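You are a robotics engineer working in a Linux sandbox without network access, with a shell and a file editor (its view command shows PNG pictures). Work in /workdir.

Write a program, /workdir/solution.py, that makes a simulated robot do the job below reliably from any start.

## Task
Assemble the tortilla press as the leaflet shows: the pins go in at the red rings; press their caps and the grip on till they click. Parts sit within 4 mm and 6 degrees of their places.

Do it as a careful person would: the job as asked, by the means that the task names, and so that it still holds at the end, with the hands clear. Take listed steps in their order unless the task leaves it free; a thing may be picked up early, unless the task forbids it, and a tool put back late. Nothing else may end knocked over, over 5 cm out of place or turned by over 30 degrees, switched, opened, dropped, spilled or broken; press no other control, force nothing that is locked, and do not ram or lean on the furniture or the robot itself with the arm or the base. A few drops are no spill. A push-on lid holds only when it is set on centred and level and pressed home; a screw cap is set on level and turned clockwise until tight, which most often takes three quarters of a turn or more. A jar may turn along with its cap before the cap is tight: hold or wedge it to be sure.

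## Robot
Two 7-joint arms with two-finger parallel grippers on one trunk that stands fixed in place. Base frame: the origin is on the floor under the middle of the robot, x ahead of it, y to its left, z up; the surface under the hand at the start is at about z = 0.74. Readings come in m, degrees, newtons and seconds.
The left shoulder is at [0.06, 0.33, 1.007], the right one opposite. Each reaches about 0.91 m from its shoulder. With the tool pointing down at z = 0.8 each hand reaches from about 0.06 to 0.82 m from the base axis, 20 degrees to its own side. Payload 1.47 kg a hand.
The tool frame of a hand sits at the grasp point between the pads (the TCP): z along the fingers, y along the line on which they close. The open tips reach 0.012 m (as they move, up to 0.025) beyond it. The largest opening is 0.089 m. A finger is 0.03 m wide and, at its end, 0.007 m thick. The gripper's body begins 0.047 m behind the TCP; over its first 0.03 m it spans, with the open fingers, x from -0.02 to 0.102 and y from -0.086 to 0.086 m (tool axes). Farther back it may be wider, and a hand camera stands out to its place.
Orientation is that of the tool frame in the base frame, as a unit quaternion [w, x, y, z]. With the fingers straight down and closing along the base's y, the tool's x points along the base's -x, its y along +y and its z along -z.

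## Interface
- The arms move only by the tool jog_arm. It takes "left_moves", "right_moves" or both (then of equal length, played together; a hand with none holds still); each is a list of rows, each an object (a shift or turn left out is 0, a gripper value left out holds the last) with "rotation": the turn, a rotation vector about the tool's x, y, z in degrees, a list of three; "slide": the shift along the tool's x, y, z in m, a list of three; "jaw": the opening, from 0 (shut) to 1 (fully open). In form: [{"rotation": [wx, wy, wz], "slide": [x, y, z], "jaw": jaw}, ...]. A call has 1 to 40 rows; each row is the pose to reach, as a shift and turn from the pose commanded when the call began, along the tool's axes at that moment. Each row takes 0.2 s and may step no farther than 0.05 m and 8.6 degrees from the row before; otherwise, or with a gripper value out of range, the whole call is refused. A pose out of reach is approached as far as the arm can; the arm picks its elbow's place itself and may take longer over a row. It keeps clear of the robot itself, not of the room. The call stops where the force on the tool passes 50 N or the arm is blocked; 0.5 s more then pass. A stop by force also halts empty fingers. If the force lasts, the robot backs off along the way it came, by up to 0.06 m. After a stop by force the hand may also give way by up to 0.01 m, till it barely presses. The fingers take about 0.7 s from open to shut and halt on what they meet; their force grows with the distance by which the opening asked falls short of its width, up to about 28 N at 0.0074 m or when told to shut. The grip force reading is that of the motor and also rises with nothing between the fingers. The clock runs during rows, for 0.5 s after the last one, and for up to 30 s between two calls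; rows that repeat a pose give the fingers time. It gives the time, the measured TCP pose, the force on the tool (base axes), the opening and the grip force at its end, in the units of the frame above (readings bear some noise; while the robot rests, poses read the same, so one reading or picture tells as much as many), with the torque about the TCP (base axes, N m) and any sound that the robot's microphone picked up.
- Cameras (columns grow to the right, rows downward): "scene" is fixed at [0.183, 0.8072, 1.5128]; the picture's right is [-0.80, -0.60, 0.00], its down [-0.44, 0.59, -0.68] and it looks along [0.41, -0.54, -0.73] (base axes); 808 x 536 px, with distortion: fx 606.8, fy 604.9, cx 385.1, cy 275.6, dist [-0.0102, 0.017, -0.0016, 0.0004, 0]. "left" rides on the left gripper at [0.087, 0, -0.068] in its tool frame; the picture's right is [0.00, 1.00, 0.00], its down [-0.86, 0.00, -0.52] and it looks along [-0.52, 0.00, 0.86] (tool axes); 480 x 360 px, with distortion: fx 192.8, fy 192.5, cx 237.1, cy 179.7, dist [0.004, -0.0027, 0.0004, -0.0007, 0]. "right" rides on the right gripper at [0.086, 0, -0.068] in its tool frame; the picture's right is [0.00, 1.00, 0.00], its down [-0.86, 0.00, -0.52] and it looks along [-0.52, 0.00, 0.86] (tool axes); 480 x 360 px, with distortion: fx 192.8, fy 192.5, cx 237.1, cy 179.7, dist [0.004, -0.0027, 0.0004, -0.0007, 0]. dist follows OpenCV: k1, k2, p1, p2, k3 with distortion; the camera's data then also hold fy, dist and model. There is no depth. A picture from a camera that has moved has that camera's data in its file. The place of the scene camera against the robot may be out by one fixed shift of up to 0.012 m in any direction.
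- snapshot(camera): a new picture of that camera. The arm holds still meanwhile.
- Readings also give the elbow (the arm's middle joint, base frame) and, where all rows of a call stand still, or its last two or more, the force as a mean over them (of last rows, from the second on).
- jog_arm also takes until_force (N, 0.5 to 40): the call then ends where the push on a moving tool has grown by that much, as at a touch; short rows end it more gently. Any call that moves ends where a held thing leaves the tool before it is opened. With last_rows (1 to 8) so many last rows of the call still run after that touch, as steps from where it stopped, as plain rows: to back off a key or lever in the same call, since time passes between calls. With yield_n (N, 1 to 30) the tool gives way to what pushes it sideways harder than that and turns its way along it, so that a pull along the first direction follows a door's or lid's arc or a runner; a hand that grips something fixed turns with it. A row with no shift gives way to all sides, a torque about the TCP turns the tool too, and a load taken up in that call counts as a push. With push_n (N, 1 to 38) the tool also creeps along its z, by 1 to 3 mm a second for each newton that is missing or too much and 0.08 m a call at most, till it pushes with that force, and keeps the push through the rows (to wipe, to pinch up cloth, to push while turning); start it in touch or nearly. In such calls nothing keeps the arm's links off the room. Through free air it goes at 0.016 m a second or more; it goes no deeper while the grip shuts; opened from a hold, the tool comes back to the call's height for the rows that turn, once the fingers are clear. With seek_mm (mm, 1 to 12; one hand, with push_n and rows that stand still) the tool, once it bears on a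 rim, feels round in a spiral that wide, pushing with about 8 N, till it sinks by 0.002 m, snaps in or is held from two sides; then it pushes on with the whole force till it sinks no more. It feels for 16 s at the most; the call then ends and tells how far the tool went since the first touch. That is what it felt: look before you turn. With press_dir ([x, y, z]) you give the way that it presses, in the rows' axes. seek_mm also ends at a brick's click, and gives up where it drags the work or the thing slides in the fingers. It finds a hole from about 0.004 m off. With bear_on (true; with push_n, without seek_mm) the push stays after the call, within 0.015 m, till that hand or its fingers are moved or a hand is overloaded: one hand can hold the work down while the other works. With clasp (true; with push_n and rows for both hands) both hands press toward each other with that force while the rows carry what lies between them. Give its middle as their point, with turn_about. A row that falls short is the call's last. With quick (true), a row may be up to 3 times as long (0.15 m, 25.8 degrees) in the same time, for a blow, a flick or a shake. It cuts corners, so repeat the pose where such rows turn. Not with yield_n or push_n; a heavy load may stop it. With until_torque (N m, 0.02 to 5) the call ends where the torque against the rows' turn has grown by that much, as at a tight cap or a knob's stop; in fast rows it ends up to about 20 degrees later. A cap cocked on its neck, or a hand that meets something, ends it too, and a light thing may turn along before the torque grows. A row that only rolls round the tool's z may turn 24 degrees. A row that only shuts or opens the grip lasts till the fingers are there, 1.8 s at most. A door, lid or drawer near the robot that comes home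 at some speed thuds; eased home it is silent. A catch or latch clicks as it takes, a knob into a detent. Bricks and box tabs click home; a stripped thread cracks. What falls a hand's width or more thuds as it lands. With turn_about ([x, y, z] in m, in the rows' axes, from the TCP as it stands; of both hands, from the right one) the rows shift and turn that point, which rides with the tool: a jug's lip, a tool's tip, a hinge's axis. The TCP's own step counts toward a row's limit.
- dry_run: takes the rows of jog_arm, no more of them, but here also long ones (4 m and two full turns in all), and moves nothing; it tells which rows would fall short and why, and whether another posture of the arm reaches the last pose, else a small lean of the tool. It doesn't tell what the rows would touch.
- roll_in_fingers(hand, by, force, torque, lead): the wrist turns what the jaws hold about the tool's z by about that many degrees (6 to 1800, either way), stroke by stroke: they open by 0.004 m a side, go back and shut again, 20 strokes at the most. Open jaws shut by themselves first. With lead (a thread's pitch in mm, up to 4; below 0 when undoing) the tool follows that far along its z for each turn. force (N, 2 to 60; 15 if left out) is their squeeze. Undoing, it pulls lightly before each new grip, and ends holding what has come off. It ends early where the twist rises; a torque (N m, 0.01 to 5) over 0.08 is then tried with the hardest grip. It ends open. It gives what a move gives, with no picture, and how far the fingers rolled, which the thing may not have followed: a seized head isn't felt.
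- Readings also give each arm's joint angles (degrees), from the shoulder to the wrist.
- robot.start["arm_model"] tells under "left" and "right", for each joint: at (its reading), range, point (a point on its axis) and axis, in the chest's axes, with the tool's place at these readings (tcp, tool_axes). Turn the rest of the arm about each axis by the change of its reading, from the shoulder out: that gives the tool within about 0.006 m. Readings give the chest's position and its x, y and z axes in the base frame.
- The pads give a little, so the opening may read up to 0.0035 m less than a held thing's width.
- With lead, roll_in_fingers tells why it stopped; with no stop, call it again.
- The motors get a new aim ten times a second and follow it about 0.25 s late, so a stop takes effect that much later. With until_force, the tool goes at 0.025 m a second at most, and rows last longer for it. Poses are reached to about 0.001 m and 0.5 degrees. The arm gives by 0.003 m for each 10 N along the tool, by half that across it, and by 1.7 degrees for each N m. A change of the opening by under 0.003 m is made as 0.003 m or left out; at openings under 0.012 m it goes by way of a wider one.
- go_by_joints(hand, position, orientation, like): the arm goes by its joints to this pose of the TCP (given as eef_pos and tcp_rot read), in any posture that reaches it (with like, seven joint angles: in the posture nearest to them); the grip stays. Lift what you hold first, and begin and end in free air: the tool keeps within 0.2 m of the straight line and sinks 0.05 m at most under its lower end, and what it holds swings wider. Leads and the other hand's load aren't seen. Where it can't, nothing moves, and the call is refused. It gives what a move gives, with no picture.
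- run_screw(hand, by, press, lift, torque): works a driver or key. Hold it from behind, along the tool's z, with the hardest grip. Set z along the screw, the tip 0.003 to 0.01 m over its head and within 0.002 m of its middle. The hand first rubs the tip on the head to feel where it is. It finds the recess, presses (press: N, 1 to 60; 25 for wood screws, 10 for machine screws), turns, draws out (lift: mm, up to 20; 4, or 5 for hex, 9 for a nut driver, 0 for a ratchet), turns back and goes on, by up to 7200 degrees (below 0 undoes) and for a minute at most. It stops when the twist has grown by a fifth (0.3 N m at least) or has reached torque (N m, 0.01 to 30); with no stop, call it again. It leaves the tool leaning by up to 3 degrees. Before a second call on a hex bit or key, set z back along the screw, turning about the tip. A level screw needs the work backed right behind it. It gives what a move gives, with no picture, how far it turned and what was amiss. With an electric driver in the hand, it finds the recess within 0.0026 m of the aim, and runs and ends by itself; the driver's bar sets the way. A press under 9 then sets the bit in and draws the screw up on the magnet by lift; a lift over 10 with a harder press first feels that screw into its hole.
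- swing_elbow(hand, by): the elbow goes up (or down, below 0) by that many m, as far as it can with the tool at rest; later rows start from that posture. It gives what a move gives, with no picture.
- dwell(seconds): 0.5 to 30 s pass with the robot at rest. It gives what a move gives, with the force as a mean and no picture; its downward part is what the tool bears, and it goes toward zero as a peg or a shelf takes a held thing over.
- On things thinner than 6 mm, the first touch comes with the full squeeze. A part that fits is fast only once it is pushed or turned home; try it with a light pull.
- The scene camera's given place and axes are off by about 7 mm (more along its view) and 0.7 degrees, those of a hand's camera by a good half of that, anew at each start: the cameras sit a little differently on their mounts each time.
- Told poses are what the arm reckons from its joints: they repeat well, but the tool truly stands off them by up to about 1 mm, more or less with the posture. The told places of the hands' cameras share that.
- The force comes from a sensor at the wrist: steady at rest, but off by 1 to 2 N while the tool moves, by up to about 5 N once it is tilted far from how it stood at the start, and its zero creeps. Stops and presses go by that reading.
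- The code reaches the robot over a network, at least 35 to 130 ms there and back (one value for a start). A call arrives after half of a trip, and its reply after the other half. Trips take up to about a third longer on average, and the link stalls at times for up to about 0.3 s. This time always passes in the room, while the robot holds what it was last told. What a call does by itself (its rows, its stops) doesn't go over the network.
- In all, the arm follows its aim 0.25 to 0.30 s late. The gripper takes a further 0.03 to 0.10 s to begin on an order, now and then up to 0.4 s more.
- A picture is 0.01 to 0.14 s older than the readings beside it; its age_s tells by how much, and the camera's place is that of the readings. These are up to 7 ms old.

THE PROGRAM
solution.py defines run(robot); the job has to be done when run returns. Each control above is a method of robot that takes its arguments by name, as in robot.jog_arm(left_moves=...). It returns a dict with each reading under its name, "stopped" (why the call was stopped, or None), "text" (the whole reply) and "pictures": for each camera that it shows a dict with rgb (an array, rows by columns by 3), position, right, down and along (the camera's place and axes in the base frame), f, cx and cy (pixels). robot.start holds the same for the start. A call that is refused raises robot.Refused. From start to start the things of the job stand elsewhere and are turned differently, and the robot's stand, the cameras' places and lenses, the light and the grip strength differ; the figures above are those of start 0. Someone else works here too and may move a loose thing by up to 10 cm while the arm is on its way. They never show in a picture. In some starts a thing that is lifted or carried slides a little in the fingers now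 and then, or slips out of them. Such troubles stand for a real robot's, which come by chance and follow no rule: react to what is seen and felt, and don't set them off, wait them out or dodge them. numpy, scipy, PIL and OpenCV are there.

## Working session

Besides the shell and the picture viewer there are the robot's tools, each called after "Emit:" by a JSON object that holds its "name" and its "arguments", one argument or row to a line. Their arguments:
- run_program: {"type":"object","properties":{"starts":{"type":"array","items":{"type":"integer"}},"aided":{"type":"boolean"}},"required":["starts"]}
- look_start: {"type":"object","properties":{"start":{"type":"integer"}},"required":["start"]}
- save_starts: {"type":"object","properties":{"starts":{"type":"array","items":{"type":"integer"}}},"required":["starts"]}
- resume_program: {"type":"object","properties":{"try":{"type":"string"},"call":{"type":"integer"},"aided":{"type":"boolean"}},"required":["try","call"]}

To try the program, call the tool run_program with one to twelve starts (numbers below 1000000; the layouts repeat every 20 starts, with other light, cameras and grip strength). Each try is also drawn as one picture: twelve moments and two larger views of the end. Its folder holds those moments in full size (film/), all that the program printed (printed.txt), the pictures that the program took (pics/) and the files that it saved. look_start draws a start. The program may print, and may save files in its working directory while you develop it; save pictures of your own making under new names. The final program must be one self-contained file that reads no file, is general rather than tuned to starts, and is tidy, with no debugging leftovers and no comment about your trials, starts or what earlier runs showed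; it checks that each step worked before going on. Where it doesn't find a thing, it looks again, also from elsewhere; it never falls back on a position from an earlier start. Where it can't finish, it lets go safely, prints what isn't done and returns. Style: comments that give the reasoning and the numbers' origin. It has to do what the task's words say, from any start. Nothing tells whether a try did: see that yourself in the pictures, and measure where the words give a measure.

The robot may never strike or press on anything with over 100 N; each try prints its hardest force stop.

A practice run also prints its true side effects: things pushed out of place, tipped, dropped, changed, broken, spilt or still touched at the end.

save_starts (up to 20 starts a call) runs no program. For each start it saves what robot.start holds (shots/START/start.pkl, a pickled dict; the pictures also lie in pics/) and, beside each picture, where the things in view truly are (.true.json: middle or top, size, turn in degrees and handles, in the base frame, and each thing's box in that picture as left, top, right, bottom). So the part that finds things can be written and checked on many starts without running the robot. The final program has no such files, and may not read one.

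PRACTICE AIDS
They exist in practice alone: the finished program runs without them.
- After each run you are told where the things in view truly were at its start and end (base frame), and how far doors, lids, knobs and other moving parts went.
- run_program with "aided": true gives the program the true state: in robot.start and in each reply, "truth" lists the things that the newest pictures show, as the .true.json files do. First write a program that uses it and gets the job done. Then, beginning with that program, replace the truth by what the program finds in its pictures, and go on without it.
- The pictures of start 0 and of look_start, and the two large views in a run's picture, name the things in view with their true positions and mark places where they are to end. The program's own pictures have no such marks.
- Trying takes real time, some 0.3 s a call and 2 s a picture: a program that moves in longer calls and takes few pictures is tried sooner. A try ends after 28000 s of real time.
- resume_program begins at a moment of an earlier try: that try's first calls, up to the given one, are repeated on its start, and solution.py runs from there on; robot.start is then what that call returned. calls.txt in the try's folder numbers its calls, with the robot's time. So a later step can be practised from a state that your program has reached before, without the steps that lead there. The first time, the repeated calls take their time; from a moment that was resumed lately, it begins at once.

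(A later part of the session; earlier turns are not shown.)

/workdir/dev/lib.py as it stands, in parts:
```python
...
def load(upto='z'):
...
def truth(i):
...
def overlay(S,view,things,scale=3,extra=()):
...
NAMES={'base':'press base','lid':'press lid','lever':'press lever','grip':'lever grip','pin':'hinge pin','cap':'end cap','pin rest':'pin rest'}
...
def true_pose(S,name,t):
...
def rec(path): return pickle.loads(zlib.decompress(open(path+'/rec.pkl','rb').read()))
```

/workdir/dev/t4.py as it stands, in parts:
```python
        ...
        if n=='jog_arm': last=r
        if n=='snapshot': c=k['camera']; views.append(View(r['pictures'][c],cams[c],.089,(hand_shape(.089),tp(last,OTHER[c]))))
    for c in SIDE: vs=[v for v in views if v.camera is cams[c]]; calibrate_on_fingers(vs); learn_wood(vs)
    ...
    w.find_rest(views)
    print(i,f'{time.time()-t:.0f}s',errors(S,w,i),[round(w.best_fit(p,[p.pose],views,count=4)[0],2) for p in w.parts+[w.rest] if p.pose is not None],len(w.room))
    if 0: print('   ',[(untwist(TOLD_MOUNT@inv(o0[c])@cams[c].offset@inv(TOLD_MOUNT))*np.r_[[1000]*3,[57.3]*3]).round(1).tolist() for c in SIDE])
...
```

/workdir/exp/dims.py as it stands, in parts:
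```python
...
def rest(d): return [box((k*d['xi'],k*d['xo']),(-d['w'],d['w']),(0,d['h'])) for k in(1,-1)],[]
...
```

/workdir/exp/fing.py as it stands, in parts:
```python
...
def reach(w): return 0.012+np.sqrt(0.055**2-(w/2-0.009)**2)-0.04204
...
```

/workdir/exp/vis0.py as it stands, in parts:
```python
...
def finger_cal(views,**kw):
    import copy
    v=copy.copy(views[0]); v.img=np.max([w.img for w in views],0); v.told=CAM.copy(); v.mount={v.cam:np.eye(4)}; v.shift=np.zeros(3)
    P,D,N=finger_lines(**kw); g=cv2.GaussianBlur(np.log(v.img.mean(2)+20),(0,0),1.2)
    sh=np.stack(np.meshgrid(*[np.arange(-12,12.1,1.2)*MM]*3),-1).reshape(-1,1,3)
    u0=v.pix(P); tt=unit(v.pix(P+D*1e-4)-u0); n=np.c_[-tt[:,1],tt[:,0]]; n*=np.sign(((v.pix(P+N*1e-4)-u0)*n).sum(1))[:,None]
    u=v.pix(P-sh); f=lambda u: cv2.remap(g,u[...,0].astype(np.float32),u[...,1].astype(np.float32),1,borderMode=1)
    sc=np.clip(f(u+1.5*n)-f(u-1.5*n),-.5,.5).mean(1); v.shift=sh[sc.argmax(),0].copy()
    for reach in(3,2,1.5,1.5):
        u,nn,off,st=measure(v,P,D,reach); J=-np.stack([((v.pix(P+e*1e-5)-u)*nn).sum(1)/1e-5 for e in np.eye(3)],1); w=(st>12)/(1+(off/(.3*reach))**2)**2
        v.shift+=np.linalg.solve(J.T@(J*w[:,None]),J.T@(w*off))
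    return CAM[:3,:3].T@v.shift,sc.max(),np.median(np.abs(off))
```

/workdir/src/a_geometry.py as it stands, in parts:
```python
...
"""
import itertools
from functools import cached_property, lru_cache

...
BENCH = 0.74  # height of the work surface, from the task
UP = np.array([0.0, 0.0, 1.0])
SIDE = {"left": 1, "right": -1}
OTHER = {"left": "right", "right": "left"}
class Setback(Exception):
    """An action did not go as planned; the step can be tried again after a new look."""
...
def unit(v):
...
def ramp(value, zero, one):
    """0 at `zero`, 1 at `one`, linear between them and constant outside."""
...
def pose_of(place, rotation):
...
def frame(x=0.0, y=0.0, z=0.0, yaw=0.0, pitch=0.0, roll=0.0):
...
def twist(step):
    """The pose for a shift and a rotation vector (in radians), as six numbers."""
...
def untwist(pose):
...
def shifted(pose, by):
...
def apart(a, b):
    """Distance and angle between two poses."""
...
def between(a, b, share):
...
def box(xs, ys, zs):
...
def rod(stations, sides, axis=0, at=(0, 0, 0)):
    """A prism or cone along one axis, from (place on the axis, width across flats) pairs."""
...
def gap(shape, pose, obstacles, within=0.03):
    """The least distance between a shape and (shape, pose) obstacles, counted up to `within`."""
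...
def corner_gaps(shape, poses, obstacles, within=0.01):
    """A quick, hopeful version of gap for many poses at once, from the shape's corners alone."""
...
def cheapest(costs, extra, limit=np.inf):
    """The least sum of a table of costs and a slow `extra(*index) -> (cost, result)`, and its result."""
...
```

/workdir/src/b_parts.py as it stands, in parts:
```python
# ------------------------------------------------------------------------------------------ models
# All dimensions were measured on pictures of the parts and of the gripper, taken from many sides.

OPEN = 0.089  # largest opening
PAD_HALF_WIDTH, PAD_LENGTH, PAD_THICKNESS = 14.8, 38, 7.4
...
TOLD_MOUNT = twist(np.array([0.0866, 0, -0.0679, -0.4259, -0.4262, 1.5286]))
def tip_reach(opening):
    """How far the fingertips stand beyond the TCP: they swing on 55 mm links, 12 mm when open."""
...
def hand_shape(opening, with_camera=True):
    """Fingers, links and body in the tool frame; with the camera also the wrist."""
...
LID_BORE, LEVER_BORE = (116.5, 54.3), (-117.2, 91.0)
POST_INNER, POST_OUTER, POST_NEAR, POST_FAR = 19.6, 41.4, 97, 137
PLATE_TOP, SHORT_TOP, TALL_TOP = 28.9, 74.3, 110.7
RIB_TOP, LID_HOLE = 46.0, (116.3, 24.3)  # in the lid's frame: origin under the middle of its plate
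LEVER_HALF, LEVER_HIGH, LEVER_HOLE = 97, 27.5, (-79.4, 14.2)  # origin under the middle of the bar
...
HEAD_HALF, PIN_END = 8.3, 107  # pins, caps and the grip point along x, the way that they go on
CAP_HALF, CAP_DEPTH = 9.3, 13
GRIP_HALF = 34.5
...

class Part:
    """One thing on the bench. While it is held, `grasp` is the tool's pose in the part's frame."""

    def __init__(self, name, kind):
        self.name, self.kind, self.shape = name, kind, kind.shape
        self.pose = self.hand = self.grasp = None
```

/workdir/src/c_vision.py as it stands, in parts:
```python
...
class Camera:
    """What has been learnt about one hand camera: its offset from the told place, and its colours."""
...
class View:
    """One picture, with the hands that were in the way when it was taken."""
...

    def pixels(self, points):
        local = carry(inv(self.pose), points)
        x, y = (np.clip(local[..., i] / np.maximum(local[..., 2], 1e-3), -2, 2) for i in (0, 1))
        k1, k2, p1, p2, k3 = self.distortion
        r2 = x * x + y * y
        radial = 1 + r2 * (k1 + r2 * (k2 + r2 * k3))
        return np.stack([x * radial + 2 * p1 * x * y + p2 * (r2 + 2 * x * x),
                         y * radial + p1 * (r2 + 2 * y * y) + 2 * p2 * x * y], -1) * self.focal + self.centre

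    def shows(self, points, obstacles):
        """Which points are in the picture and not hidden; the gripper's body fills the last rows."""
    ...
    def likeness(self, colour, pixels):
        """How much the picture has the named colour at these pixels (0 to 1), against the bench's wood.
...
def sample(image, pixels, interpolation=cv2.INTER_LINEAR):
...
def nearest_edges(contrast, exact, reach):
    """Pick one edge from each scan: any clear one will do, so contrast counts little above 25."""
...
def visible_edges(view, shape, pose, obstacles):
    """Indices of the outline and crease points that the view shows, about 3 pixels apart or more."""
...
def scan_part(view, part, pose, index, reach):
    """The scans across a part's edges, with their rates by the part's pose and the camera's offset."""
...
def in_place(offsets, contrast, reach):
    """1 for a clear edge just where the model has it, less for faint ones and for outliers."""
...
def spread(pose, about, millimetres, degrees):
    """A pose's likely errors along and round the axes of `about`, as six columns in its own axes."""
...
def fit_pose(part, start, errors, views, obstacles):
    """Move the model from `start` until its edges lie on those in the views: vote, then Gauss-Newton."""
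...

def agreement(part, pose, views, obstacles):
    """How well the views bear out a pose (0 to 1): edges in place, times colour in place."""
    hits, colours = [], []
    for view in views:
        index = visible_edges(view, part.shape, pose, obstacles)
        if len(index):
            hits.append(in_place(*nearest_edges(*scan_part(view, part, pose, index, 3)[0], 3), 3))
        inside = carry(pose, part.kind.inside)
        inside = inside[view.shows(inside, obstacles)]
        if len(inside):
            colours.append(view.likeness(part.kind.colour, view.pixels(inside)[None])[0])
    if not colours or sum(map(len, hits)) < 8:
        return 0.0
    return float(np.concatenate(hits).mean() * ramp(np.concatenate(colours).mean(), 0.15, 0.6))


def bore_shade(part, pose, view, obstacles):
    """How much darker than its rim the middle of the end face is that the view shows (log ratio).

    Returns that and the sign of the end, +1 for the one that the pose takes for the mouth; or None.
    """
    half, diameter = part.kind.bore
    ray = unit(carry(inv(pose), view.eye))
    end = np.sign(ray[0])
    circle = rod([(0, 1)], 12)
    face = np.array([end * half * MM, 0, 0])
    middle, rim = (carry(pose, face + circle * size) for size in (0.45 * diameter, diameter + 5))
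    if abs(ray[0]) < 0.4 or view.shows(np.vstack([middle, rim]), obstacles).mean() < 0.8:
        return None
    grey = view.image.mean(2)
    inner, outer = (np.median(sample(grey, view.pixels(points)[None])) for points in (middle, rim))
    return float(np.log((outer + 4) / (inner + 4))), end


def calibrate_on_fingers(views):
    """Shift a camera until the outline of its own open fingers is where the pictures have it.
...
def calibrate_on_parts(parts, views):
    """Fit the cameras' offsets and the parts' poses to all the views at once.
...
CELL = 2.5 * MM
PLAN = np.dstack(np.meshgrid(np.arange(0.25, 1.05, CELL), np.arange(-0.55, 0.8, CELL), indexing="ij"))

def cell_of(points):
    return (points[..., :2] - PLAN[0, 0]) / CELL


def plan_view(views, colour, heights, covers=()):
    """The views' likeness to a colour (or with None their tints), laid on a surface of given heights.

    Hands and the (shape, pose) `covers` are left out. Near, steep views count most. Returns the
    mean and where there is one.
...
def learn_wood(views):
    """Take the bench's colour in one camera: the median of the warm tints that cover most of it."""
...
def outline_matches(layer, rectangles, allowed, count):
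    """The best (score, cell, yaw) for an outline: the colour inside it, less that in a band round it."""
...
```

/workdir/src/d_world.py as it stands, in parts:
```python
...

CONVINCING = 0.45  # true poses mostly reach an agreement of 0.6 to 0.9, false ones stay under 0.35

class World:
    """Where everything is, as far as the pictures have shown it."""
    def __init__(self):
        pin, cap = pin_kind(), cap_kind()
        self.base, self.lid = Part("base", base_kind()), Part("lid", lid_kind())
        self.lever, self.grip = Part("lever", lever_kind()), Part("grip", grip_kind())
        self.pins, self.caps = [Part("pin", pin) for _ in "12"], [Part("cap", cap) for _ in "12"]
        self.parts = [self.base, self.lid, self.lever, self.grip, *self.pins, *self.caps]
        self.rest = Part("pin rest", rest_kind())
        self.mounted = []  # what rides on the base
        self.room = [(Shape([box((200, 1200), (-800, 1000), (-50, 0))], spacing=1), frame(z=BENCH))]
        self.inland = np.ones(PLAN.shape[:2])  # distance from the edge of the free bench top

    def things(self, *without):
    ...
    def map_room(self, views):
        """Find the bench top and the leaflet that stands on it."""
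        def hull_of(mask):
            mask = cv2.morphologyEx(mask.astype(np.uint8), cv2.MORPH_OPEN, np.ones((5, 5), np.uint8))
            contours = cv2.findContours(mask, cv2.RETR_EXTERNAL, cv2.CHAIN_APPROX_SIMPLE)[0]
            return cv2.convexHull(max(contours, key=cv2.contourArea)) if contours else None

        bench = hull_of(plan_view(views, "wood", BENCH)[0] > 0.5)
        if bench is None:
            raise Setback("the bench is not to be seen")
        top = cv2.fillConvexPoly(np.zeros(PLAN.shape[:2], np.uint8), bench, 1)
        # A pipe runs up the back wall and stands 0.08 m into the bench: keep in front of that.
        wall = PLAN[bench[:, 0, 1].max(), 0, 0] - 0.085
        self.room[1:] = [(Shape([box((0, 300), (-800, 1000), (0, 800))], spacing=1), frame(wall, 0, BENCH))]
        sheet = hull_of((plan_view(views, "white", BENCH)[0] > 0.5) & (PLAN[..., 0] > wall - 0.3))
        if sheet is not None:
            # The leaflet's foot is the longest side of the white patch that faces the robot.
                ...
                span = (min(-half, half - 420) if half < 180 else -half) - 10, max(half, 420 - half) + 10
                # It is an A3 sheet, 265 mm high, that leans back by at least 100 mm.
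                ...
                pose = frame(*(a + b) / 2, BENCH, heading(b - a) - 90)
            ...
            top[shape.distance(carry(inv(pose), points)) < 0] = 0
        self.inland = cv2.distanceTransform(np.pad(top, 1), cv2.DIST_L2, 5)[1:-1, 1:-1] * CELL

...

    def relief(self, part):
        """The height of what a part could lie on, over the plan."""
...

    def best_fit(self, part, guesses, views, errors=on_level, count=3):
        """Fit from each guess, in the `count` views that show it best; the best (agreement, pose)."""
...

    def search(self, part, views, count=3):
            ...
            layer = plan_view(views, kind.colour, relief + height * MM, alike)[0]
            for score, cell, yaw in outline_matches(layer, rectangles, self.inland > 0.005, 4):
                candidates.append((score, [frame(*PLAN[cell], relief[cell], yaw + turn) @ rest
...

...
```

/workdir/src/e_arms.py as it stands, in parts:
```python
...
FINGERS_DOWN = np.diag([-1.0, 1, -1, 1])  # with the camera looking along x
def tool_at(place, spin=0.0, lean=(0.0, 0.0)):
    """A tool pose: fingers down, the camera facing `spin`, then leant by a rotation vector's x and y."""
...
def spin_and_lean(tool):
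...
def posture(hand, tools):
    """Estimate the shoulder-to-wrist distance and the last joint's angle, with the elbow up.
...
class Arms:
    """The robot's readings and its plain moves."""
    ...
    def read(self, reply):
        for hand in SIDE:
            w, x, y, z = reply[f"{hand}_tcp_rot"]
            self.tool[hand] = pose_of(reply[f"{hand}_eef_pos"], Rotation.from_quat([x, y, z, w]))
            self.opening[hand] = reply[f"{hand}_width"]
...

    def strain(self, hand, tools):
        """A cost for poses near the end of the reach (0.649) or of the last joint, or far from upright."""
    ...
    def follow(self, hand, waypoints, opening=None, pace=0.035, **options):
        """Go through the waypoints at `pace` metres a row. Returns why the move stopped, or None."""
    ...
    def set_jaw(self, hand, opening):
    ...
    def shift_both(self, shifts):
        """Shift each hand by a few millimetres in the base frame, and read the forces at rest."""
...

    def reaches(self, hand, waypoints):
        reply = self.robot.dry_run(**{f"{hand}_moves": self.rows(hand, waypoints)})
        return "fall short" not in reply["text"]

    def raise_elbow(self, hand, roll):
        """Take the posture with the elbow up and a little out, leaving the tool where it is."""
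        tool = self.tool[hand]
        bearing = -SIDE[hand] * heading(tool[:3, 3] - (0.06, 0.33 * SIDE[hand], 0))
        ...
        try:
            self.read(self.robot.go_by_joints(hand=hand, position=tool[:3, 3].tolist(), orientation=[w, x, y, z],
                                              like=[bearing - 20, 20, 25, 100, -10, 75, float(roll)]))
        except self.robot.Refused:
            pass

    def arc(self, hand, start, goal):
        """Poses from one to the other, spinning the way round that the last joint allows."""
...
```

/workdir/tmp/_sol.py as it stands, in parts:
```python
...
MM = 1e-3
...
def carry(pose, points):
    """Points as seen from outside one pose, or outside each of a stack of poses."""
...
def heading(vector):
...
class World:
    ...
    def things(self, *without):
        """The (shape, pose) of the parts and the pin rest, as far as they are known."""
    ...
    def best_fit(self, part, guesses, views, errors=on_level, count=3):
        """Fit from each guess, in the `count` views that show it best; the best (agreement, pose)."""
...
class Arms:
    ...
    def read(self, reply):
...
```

View /workdir/start0/pics/000_scene.png

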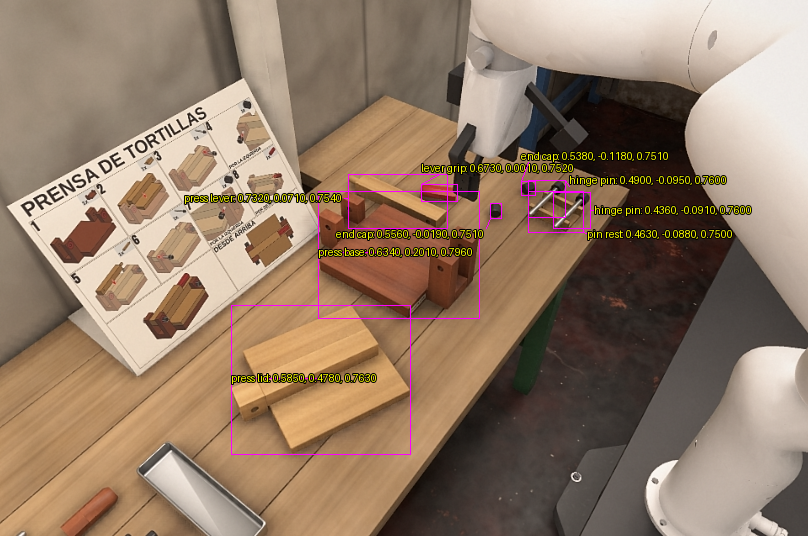

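View /workdir/tmp/s39.png

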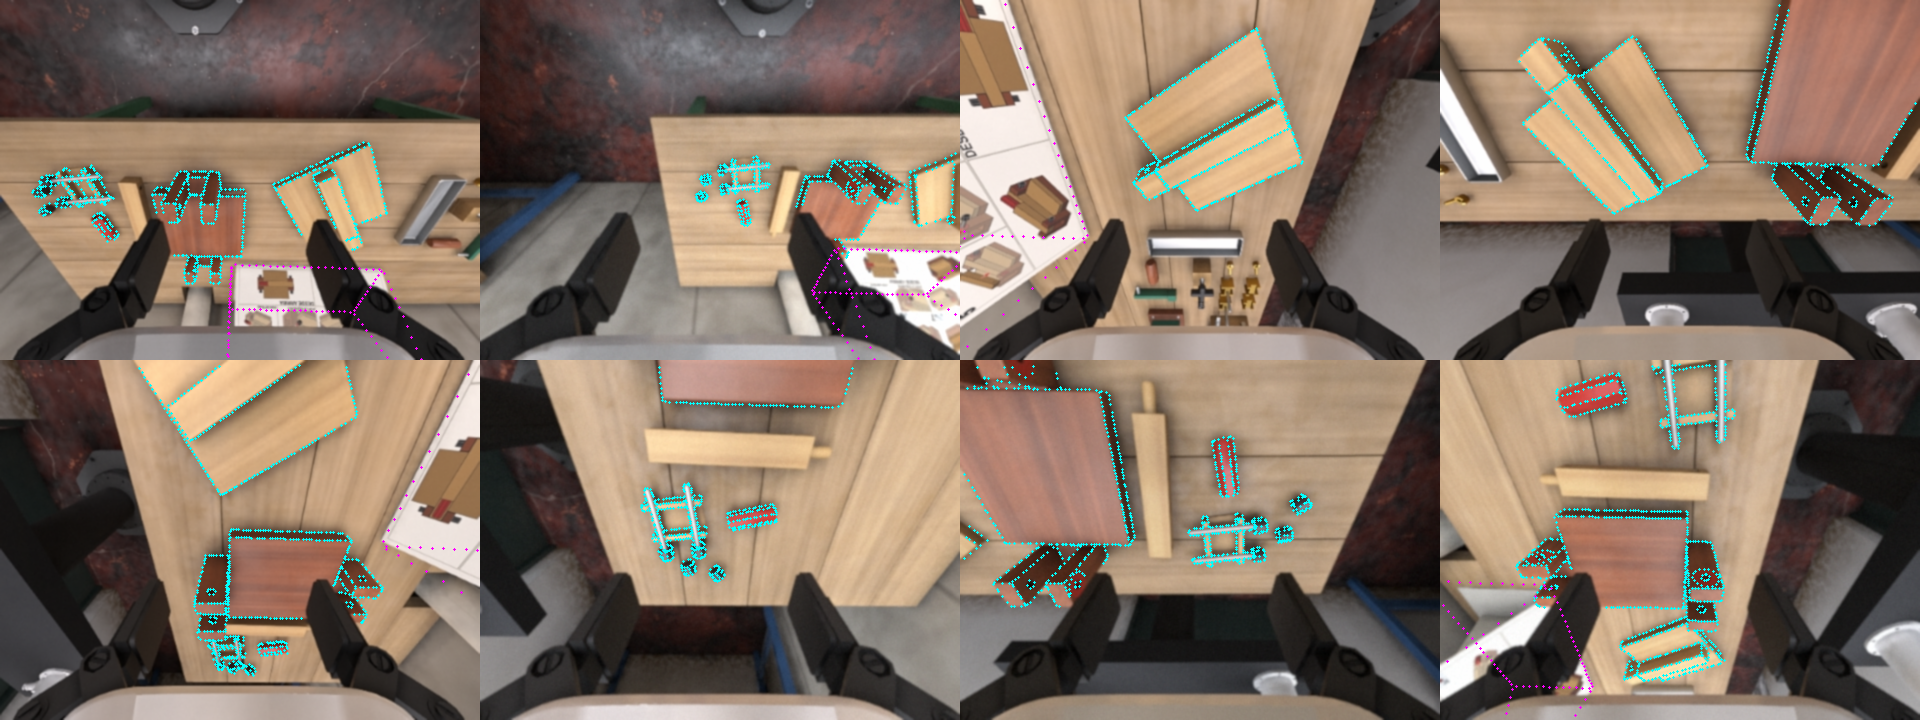

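```bash
cd /workdir; cat dev/t5.py; cat > dev/t6.py <<'E'
import sys; sys.path.insert(0,'dev')
from lib import *
S=load('e'); globals().update({k:v for k,v in vars(S).items() if not k.startswith('__')})
for i,name in ((39,'lever'),(25,'pin')):
    w,views=pickle.load(open(f'tmp/w{i}.pkl','rb'))
    part=w.lever if name=='lever' else w.pins[1]
    print([v.camera.wood for v in views[:2]])
    for t in truth(i):
        if t['name']==NAMES[name]:
            T=true_pose(S,name,t); print('true',T[:3,3].round(3),heading(T[:,0]).round(),w.best_fit(part,[T],views)[0])
            for v in views:
                ins=carry(T,part.kind.inside); ins=ins[v.shows(ins,w.things(part))]
                if len(ins): print('   ',len(ins),np.median(sample(v.tints,v.pixels(ins)[None])[0]-v.camera.wood,axis=0).round(2), v.likeness(part.kind.colour,v.pixels(ins)[None]).mean().round(2))
    kind=part.kind; family={'grey':'dark'}
    alike=[(o.shape,o.pose) for o in w.parts if o is not part and o.pose is not None and family.get(o.kind.colour,o.kind.colour)==family.get(kind.colour,kind.colour)]
    relief=w.relief(part)
    for rests,height,rects in kind.outlines:
        layer=plan_view(views,kind.colour,relief+height*MM,alike)[0]
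        for score,cell,yaw in outline_matches(layer,rects,w.inland>0.005,8): print(round(float(score),2),PLAN[cell].round(3),yaw)
    cv2.imwrite(f'tmp/m{i%2+ (i==25)}.png',(layer*255).astype(np.uint8))
E
python dev/t6.py; python tmp/mont.py tmp/a.png 2 1 tmp/m1.png tmp/m2.png
```

```text
import sys; sys.path.insert(0,'dev')
from lib import *
S=load('e'); globals().update({k:v for k,v in vars(S).items() if not k.startswith('__')})
out=[]
for i,name in [(20,'lever'),(20,'pin'),(23,'lid'),(25,'grip'),(25,'pin'),(26,'base'),(28,'lever'),(35,'pin')]:
    w,views=pickle.load(open(f'tmp/w{i}.pkl','rb')); p=[q for q in w.parts if q.name==name][-1]
    Ts=[true_pose(S,name,t) for t in truth(i) if t['name']==NAMES[name]]
    for q in w.parts:
        if q.name==name: q.pose=None
    rests,h,rect=p.kind.outlines[-1]
    layer=plan_view(views,p.kind.colour,BENCH+h*MM)[0]
    print(i,name,[(round(float(s),2),(PLAN[c]*1000).round().tolist(),int(y)) for s,c,y in outline_matches(layer,rect,w.inland>.005,4)],[((T[:2,3]*1000).round().tolist(),round(heading(T[:,0]))) for T in Ts])
    T=Ts[0]; print('    ',[(round(v.shows(carry(T,p.kind.inside),w.things(p)).mean(),2),round(w.best_fit(p,[T],[v])[0],2)) for v in views])
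    out.append(np.dstack([layer*255,layer*255,layer*200+55*(w.inland>0)])[::-1,::-1].astype(np.uint8))
cv2.imwrite('tmp/a.png',np.vstack([np.hstack(out[:4]),np.hstack(out[4:])])[:,:])
[array([0.18920326, 0.21741337, 5.0593925 ], dtype=float32), array([0.1547967 , 0.19356754, 5.151632  ], dtype=float32)]
true [ 0.635 -0.045  0.74 ] -92.0 0.7123929767625333
    55 [0.02 0.09 0.18] 0.99
    139 [0.   0.08 0.24] 1.0
    29 [ 0.11  0.14 -0.9 ] 0.98
    91 [ 0.07  0.1  -0.39] 0.77
    139 [0.02 0.07 0.15] 0.87
    139 [0.01 0.05 0.07] 0.61
    139 [0.02 0.08 0.15] 0.9
0.77 [0.548 0.79 ] 180.0
0.76 [0.49  0.792] 180.0
0.64 [0.49 0.76] 180.0
0.63 [0.548 0.757] 180.0
0.62 [ 0.638 -0.048] 268.0
0.54 [0.49  0.727] 180.0
0.51 [0.548 0.725] 180.0
0.5 [ 0.67  -0.048] 268.0
[array([0.21979567, 0.32071972, 4.9865303 ], dtype=float32), array([0.20403168, 0.29912072, 4.9512625 ], dtype=float32)]
true [ 0.494 -0.038  0.76 ] 85.0 0.5158424754943028
    143 [-0.16 -0.24  0.14] 0.99
    142 [-0.13 -0.21 -0.01] 0.89
    142 [-0.17 -0.24  0.08] 0.96
    142 [-0.17 -0.24  0.04] 0.97
    95 [-0.16 -0.24  0.15] 0.85
    109 [-0.15 -0.22 -0.02] 0.87
    142 [-0.14 -0.22 -0.03] 0.91
true [ 0.548 -0.042  0.76 ] 85.0 0.0
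0.45 [ 0.488 -0.035] 84.0
0.4 [0.8   0.482] 276.0
0.4 [0.498 0.06 ] 264.0
0.4 [0.805 0.32 ] 88.0
0.39 [0.803 0.392] 276.0
0.38 [0.535 0.755] 356.0
0.37 [0.713 0.752] 184.0
0.36 [0.615 0.75 ] 0.0
0.72 [ 0.493 -0.035] 84.0
0.64 [0.498 0.06 ] 268.0
0.5 [0.8   0.435] 272.0
0.5 [0.805 0.297] 92.0
0.5 [0.8   0.395] 272.0
0.5 [0.803 0.33 ] 92.0
0.48 [ 0.49  -0.063] 84.0
0.48 [0.803 0.357] 92.0
```

View /workdir/tmp/a.png

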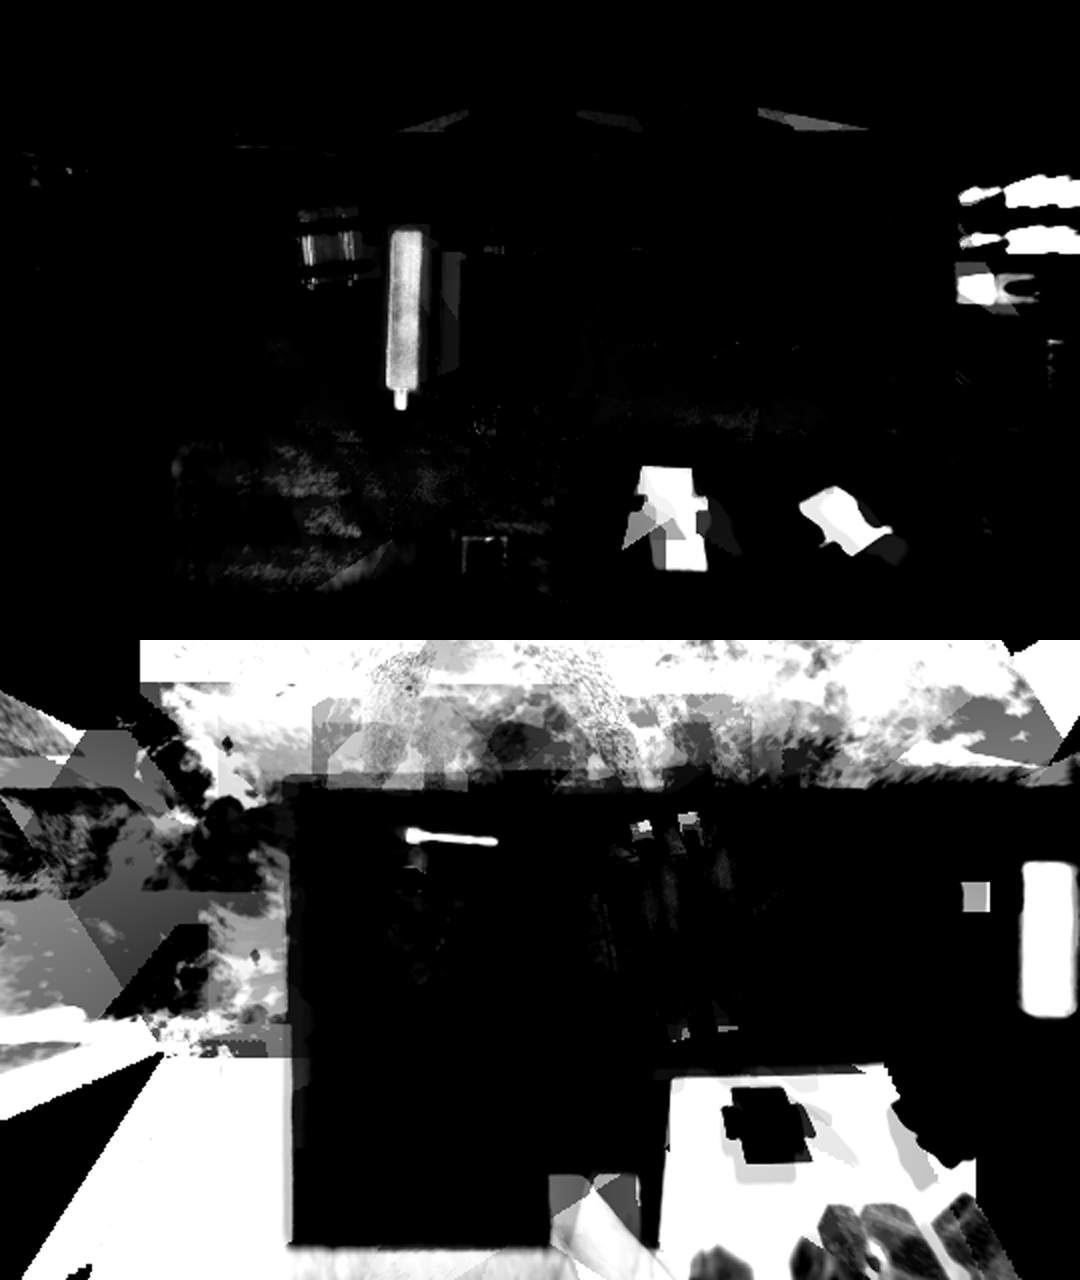

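View /workdir/tmp/s25.png

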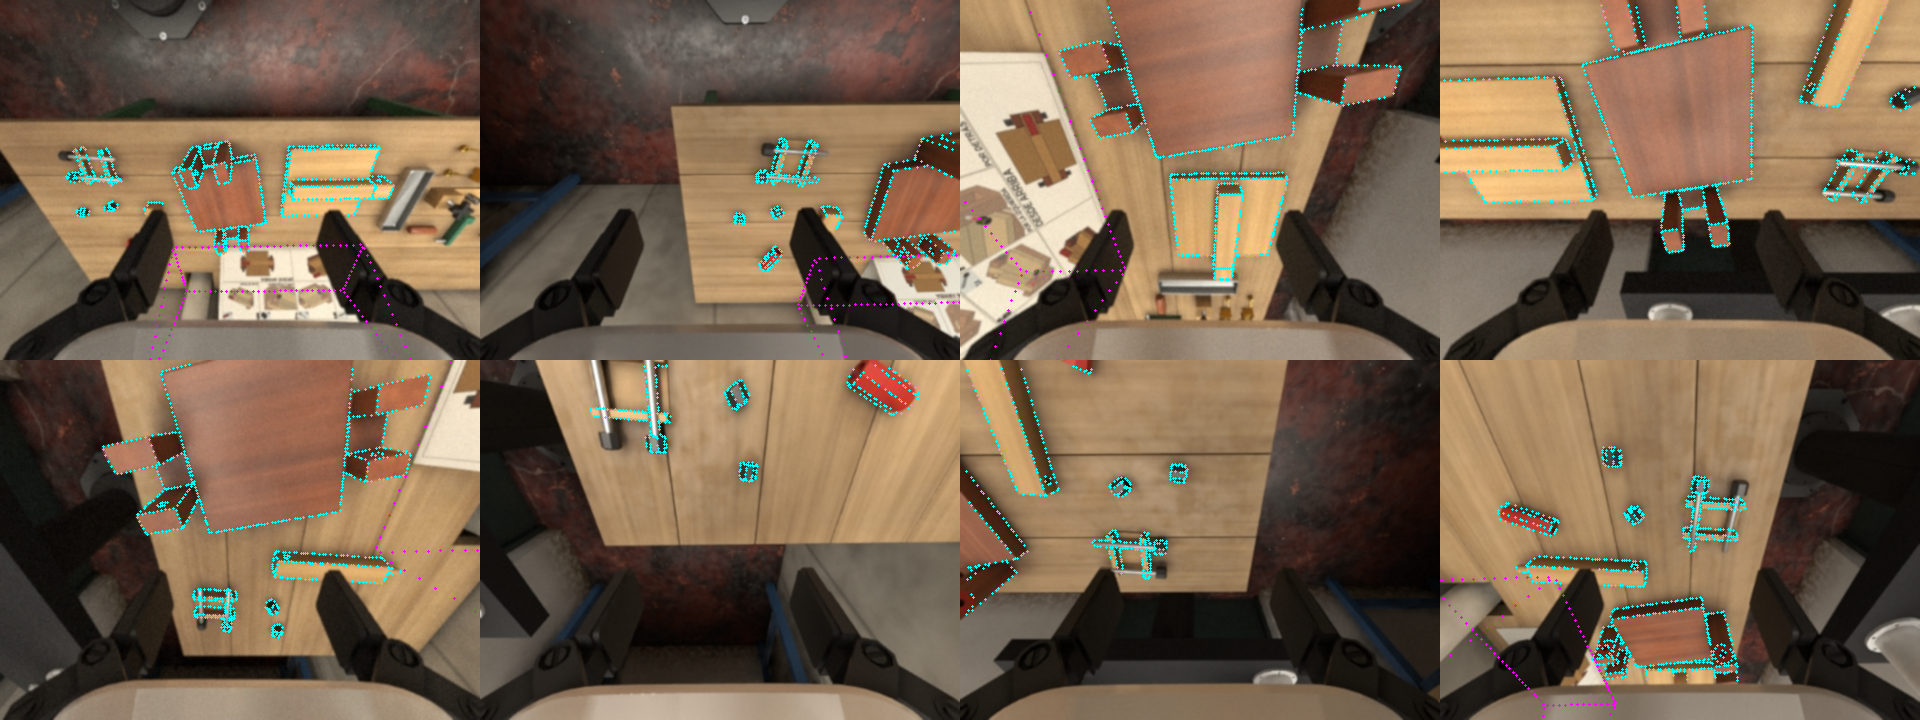

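```bash
cd /workdir; python - <<'E'
import re
p='src/c_vision.py'; s=open(p).read()
old=s[s.index('def agreement('):s.index('def bore_shade(')]
new='''def agreement(part, pose, views, obstacles):
    """How well the views bear out a pose (0 to 1): edges in place, times colour in place.

    The long edges of a bar still fit when it has slid along itself, so the edges that fix x and
    those that fix y are counted apart, and the worse of the two has half the say.
    """
    hits, shares, colours = [], [], []
    for view in views:
        index = visible_edges(view, part.shape, pose, obstacles)
        if len(index):
            scans, rates, _ = scan_part(view, part, pose, index, 3)
            hits.append(in_place(*nearest_edges(*scans, 3), 3))
            shares.append(unit(rates[:, :3])[:, :2] ** 2)
        inside = carry(pose, part.kind.inside)
        inside = inside[view.shows(inside, obstacles)]
        if len(inside):
            colours.append(view.likeness(part.kind.colour, view.pixels(inside)[None])[0])
    if not colours or sum(map(len, hits)) < 8:
        return 0.0
    hits, shares = np.concatenate(hits), np.vstack(shares)
    worse = ((hits @ shares + hits.mean()) / (shares.sum(0) + 1)).min()
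    return float(np.sqrt(hits.mean() * worse) * ramp(np.concatenate(colours).mean(), 0.15, 0.6))


'''
s=s.replace(old,new)
s=s.replace('''    def pixels(self, points):''','''    def moved(self, tool, other_hand):
        """The same camera at another tool pose with the jaws open, to tell what it would show."""
        view = copy.copy(self)
        view.told, view.hands = tool @ TOLD_MOUNT, [(hand_shape(OPEN, False), tool), other_hand]
        return view

    def pixels(self, points):''')
open(p,'w').write(s)
p='src/a_geometry.py'; s=open(p).read(); s=s.replace('import itertools\n','import copy\nimport itertools\n'); open(p,'w').write(s)
p='src/d_world.py'; s=open(p).read(); s=s.replace('self.inland > 0.005, 4)','self.inland > 0.005, 8)'); open(p,'w').write(s)
E
cat > dev/t6.py <<'E'
import sys; sys.path.insert(0,'dev')
from lib import *
S=load('e'); globals().update({k:v for k,v in vars(S).items() if not k.startswith('__')})
for i in (20,21,25,26,28,35,39):
    w,views=pickle.load(open(f'tmp/w{i}.pkl','rb')); out=[]
    for part in (w.lever,w.pins[0],w.pins[1],w.grip,w.lid,w.caps[0]):
        Ts=[true_pose(S,part.name,t) for t in truth(i) if t['name']==NAMES[part.name]]
        if part.pose is None: T=min(Ts,key=lambda T:w.best_fit(part,[T],views)[0]*-1)
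        else: T=part.pose
        d=(0,.04,0) if part in(w.lever,w.lid) else (.03,0,0)
        out.append(f"{part.name} {w.best_fit(part,[T],views)[0]:.2f}/{w.best_fit(part,[T@frame(*d)],views)[0]:.2f}")
    print(i,' '.join(out))
w,views=pickle.load(open(f'tmp/w25.pkl','rb')); part=w.pins[1]
g=frame(.493,-.035,.7603,84); sc,T=w.best_fit(part,[g],views); print(sc,T[:3,3],heading(T[:,0]))
for v in views: print(round(agreement(part,T,[v],w.things(part)),2),end=' ')
ims=[overlay(S,v,[(part.shape,T)],4) for v in views]
cs=[v.pixels(carry(T,np.array([.05,0,0])))*4 for v in views]
cv2.imwrite('tmp/a.png',np.hstack([cv2.getRectSubPix(im,(400,500),tuple(map(float,c))) for im,c in zip(ims[4:],cs[4:])]))
E
python dev/t6.py
```

```text
20 lever 0.71/0.23 pin 0.66/0.23 pin 0.59/0.25 grip 0.67/0.19 lid 0.65/0.19 cap 0.70/0.00
21 lever 0.67/0.15 pin 0.61/0.22 pin 0.58/0.28 grip 0.65/0.16 lid 0.82/0.22 cap 0.56/0.00
25 lever 0.76/0.17 pin 0.58/0.20 pin 0.51/0.28 grip 0.46/0.15 lid 0.71/0.20 cap 0.58/0.02
26 lever 0.82/0.11 pin 0.57/0.00 pin 0.60/0.00 grip 0.66/0.16 lid 0.70/0.26 cap 0.69/0.00
28 lever 0.66/0.13 pin 0.60/0.28 pin 0.53/0.00 grip 0.61/0.12 lid 0.67/0.35 cap 0.68/0.00
35 lever 0.75/0.18 pin 0.64/0.21 pin 0.61/0.27 grip 0.70/0.13 lid 0.67/0.28 cap 0.69/0.00
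39 lever 0.70/0.21 pin 0.53/0.29 pin 0.51/0.22 grip 0.62/0.09 lid 0.73/0.28 cap 0.58/0.00
0.5111343023834416 [ 0.4938826  -0.03600099  0.76000564] 85.2010738862299
0.51 0.46 0.0 0.42 0.51 0.45 0.62 0.53 
```

View /workdir/tmp/a.png

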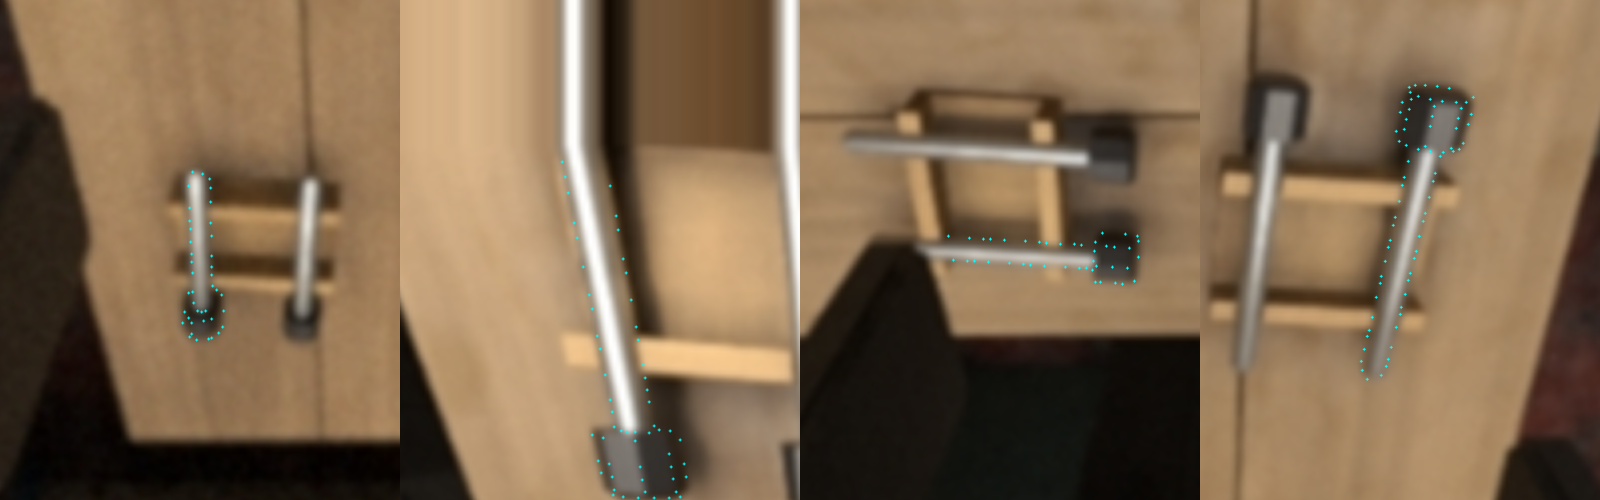

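```bash
cd /workdir; python - <<'E'
p='src/d_world.py'; s=open(p).read()
s=s.replace('CONVINCING = 0.45  # true poses mostly reach an agreement of 0.6 to 0.9, false ones stay under 0.35',
 'CONVINCING = 0.4  # a true pose reaches an agreement of 0.5 to 0.9, a false one stays under 0.35')
s=s.replace('''        self.inland = np.ones(PLAN.shape[:2])  # distance from the edge of the free bench top
''','''        self.inland = self.bare = None  # distances from the bench's edge, and from all that is not wood
''')
s=s.replace('''        bench = hull_of(plan_view(views, "wood", BENCH)[0] > 0.5)
''','''        def depth_in(mask):
            return cv2.distanceTransform(np.pad(mask, 1), cv2.DIST_L2, 5)[1:-1, 1:-1] * CELL

        wood = plan_view(views, "wood", BENCH)[0] > 0.5
        bench = hull_of(wood)
''')
old=s[s.index('        self.inland = cv2.distanceTransform'):s.index('    def relief(')]
s=s.replace(old,'''        self.inland = depth_in(top)
        self.bare = depth_in(top & cv2.medianBlur(wood.astype(np.uint8), 9))  # the median drops plank joints

''')
old=s[s.index('    def best_fit('):]
s=s.replace(old,'''    def riders(self, part, pose):
        """The parts that would go along with `part` to a new pose, and where they would be."""
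        if part is not self.base:
            return {}
        return {rider: pose @ inv(part.pose) @ rider.pose for rider in self.mounted if not rider.hand}

    def put(self, part, pose):
        for moved, its_pose in {part: pose, **self.riders(part, pose)}.items():
            moved.pose, moved.last_place = its_pose, its_pose[:2, 3]

    def best_fit(self, part, guesses, views, errors=on_level, count=3):
        """Fit from each guess, in the `count` views that show it best; the best (agreement, pose)."""
        results = [(0.0, None)]
        for guess in guesses:
            riders = self.riders(part, guess)
            others = self.things(part, *riders) + [(rider.shape, pose) for rider, pose in riders.items()]
            inside = carry(guess, part.kind.inside)
            worth = [view.shows(inside, others).mean() ** 2 / norm(view.eye - guess[:3, 3]) for view in views]
            chosen = [views[k] for k in np.argsort(worth)[::-1][:count] if worth[k] > 0]
            if chosen:
                pose = fit_pose(part, guess, errors(guess), chosen, others)
                results.append((agreement(part, pose, chosen, others), pose))
        return max(results, key=lambda result: result[0])

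    def search(self, part, views, count=3):
        """Find a loose part anywhere on the bench. Returns whether it was found."""
        kind, family = part.kind, {"grey": "dark"}
        outlines, colour = kind.outlines, kind.colour
        if part is self.base and self.lid in self.mounted:  # the lid hides the base's plate
            outlines, colour = [([np.eye(4)], PLATE_TOP + 17, self.lid.kind.outlines[0][2])], "tan"
        others = [other for other in self.parts if other is not part and other.pose is not None
                  and not (part is self.base and other in self.mounted)]
        alike = [(other.shape, other.pose) for other in others
                 if family.get(other.kind.colour, other.kind.colour) == family.get(colour, colour)]
        relief = self.relief(part) if part is not self.base else np.full(PLAN.shape[:2], BENCH)
        candidates = []
        for rests, height, rectangles in outlines:
            layer = plan_view(views, colour, relief + height * MM, alike)[0]
            for score, cell, yaw in outline_matches(layer, rectangles, self.inland > 0.005, 8):
                candidates.append((score, [frame(*PLAN[cell], relief[cell], yaw + turn) @ rest
                                           for turn in kind.turns for rest in rests]))
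        best, found, leading = CONVINCING, None, 0
        for score, guesses in sorted(candidates, key=lambda candidate: -candidate[0]):
            if score < 0.85 * leading:
                break
            fit, pose = self.best_fit(part, guesses, views, count=count)
            middle = carry(pose, part.kind.inside.mean(0)) if fit > best else None
            if fit > best and all(other.shape.distance(carry(inv(other.pose), middle)) > 0 for other in others):
                best, found, leading = fit, pose, score
        if found is not None:
            self.put(part, found)
            part.mouth_known = kind.bore is None
        return found is not None

    def recognise(self, part, views):
        """Measure a loose part where it is thought to be, or else search the views for it."""
        if part.pose is not None:
            turns = part.kind.turns if part.kind.bore is None and part is not self.base else (0,)
            fit, pose = self.best_fit(part, [part.pose @ frame(yaw=turn) for turn in turns], views)
            if fit > CONVINCING:
                self.put(part, pose)
                return True
        return self.search(part, views)

    def find_rest(self, views):
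        """The rest lies under the middle of a pin's shaft, 27 mm to one side."""
        guesses = [frame(*carry(pin.pose, np.array([55, side, 0]) * MM)[:2], BENCH, heading(pin.pose[:, 0]))
                   for pin in self.pins if pin.pose is not None and pin not in self.mounted
                   for side in (27, -27)]
        self.rest.pose = self.best_fit(self.rest, guesses, views)[1]
''')
open(p,'w').write(s)

p='src/b_parts.py'; s=open(p).read()
old=s[s.index('class Part:'):]
s=s.replace(old,'''class Part:
    """One thing on the bench."""

    def __init__(self, name, kind):
        self.name, self.kind, self.shape = name, kind, kind.shape
        self.pose = self.last_place = None
        self.mouth_known = False  # from afar, the two ends of a cap or the grip look alike
        # While it is held: by which hand, the tool's pose in the part's frame, the width, and whence.
        self.hand = self.grasp = self.width = self.origin = None
''')
open(p,'w').write(s)

p='src/c_vision.py'; s=open(p).read()
s=s.replace('''def cell_of(points):
    return (points[..., :2] - PLAN[0, 0]) / CELL
''','''def cell_of(points):
    return (points[..., :2] - PLAN[0, 0]) / CELL


def read_plan(layer, points):
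    cells = np.clip(cell_of(points).round().astype(int), 0, np.subtract(PLAN.shape[:2], 1))
    return layer[cells[..., 0], cells[..., 1]]
''')
open(p,'w').write(s)
E
cat > src/f_planner.py <<'E'


# ---------------------------------------------------------------------------------------- planning

SPARE = 12 * MM  # the jaws open this much wider than what they take
HOVER = frame(z=-45 * MM)  # from here the hand camera has the grasp point in mid-picture
CRUISE = BENCH + 0.135  # what travels stays 24 mm over the tall posts, wherever they may have been put
ROLLS = range(-45, 46, 15)


class Seat:
    """A part's place in the press: `home` in the frame of the `anchor`, the part that takes it.

    stops: the distances from home, in mm, at which the part halts for a look on its way in
    butt:  for a push fit, the face that the other hand must back: (part, point on it, half its height)
    """

    def __init__(self, name, part, anchor, home, stops, butt=None):
        self.name, self.part, self.anchor, self.home, self.butt = name, part, anchor, home, butt
        self.stops = np.array(stops) * MM
        self.axial = part.kind.colour != "tan"  # the lid and the lever come from above

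    @property
    def way(self):
        return (self.anchor.pose @ self.home)[:3, 0] if self.axial else -UP

    def target(self, short=0.0):
        """The part's pose `short` of home; a round part keeps the roll that it has."""
        pose = self.anchor.pose @ self.home
        if self.axial:
            turn = inv(pose) @ self.part.pose
            pose = pose @ frame(roll=np.degrees(np.arctan2(turn[2, 1] - turn[1, 2], turn[1, 1] + turn[2, 2])))
        return shifted(pose, -short * self.way)

    def misfit(self):
        """How far the part is short of home, how far it is off its line, and by what angle."""
        short = (self.target()[:3, 3] - self.part.pose[:3, 3]) @ self.way
        return (short, *apart(self.target(short), self.part.pose))


class Goal:
    """Where a part is to go: a stack of equally good poses, and the straight run into them.

    sight: a point in the part's frame that the hand's camera should see
    props: the poses, with their costs, in which the other hand could back the push
    """

    def __init__(self, poses, run_in, sight=None, props=None):
        self.poses, self.run_in, self.sight, self.props = poses, run_in, sight, props


@lru_cache(maxsize=None)
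def grasps_of(kind):
    """All directions from which a kind of part can be pinched, 15 degrees apart.

    Returns a typical tool pose for each, and for each the width and the poses and costs of its
    offsets: along the faces, and with the fingertips 0 to 12 mm past their middle.
    """
    typical, options = [], []
    for pinch, tilt, flip in itertools.product(kind.pinches, range(0, 360, 15), (0, 180)):
        turn, tip = frame(pitch=tilt) @ frame(yaw=flip), tip_reach(pinch.width)
        offsets = box(pinch.slides, (0,), range(0, 13, 2))
        poses = shifted(np.tile(turn, (len(offsets), 1, 1)),
                        offsets * (1, 0, 0) + (offsets[:, 2:] - tip) * turn[:3, 2])
        face = carry(inv(poses), pinch.face)
        covered = ((np.abs(face[..., 0]) < PAD_HALF_WIDTH * MM) & (face[..., 2] < tip)).mean(1)
        costs = 3 * (1 - covered) ** 2 + 10 * np.abs(face[..., 0].mean(1)) + 15 * (12 * MM - offsets[:, 2])
        typical.append(pinch.pose @ turn @ frame(z=6 * MM - tip))
        options.append((pinch.width, pinch.pose @ poses, np.where(covered > 0.35, costs, np.inf)))
    return np.array(typical), options


@lru_cache(maxsize=None)
def fingertip_poses(half_height):
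    """Poses of the shut hand that bear on an upright face at the origin and push along x, and costs.

    Leaning forward, the front edge of the tips meets the middle of the face. Leaning back, the
    fingers hook over its upper edge, which is less sure but reaches farther.
    """
    poses, costs = [], []
    for tilt, roll, flip in itertools.product((-30, -15, 15, 30, 45), ROLLS, (1, -1)):
        contact, overlap = (0, 0) if tilt > 0 else (half_height * MM, (half_height + 4) * MM)
        poses.append(frame(roll=roll) @ frame(z=contact, pitch=-tilt) @ FINGERS_DOWN
                     @ frame(PAD_HALF_WIDTH * MM, 0, overlap - tip_reach(0), yaw=90 - 90 * flip))
        costs.append(0.4 * (tilt < 0) + 0.2 * (flip < 0))
    return np.array(poses), np.array(costs)


def tightness(gaps):
    """A cost for small clearances; the told poses and the fits are each good to about 1 mm."""
    return np.where(gaps < 1.5 * MM, np.inf, 0.6 * ramp(gaps, 6 * MM, 1.5 * MM) ** 2)


def crowding(hand, tools, other_tools):
    """A cost for how near the two hands, their cameras and their forearms come to each other."""
    def limb(side, poses):
        points = carry(poses, np.array([(0.09, 0, -0.08), (0, 0, -0.15), (0, 0, -0.25)]))
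        forearm = (0.06, 0.33 * SIDE[side], 1.3) - points[..., 2:, :]  # toward the raised elbow
        return np.concatenate([points, points[..., 2:, :] + forearm * np.c_[[0.12, 0.25, 0.4, 0.55]]], -2)

    least = norm(limb(hand, tools)[..., None, :] - limb(OTHER[hand], other_tools)[..., None, :, :],
                 axis=-1).min((-2, -1))
    return np.where(least < 0.135, np.inf, 2 * ramp(least, 0.25, 0.135) ** 2)  # the links are 0.11 thick


class Planner:
    """Chooses hands, grasps and places. Costs are near 0 for what is easy, and 1 or more for what is hard."""

    def __init__(self, world, arms):
        self.world, self.arms = world, arms

    def effort(self, hand, tools):
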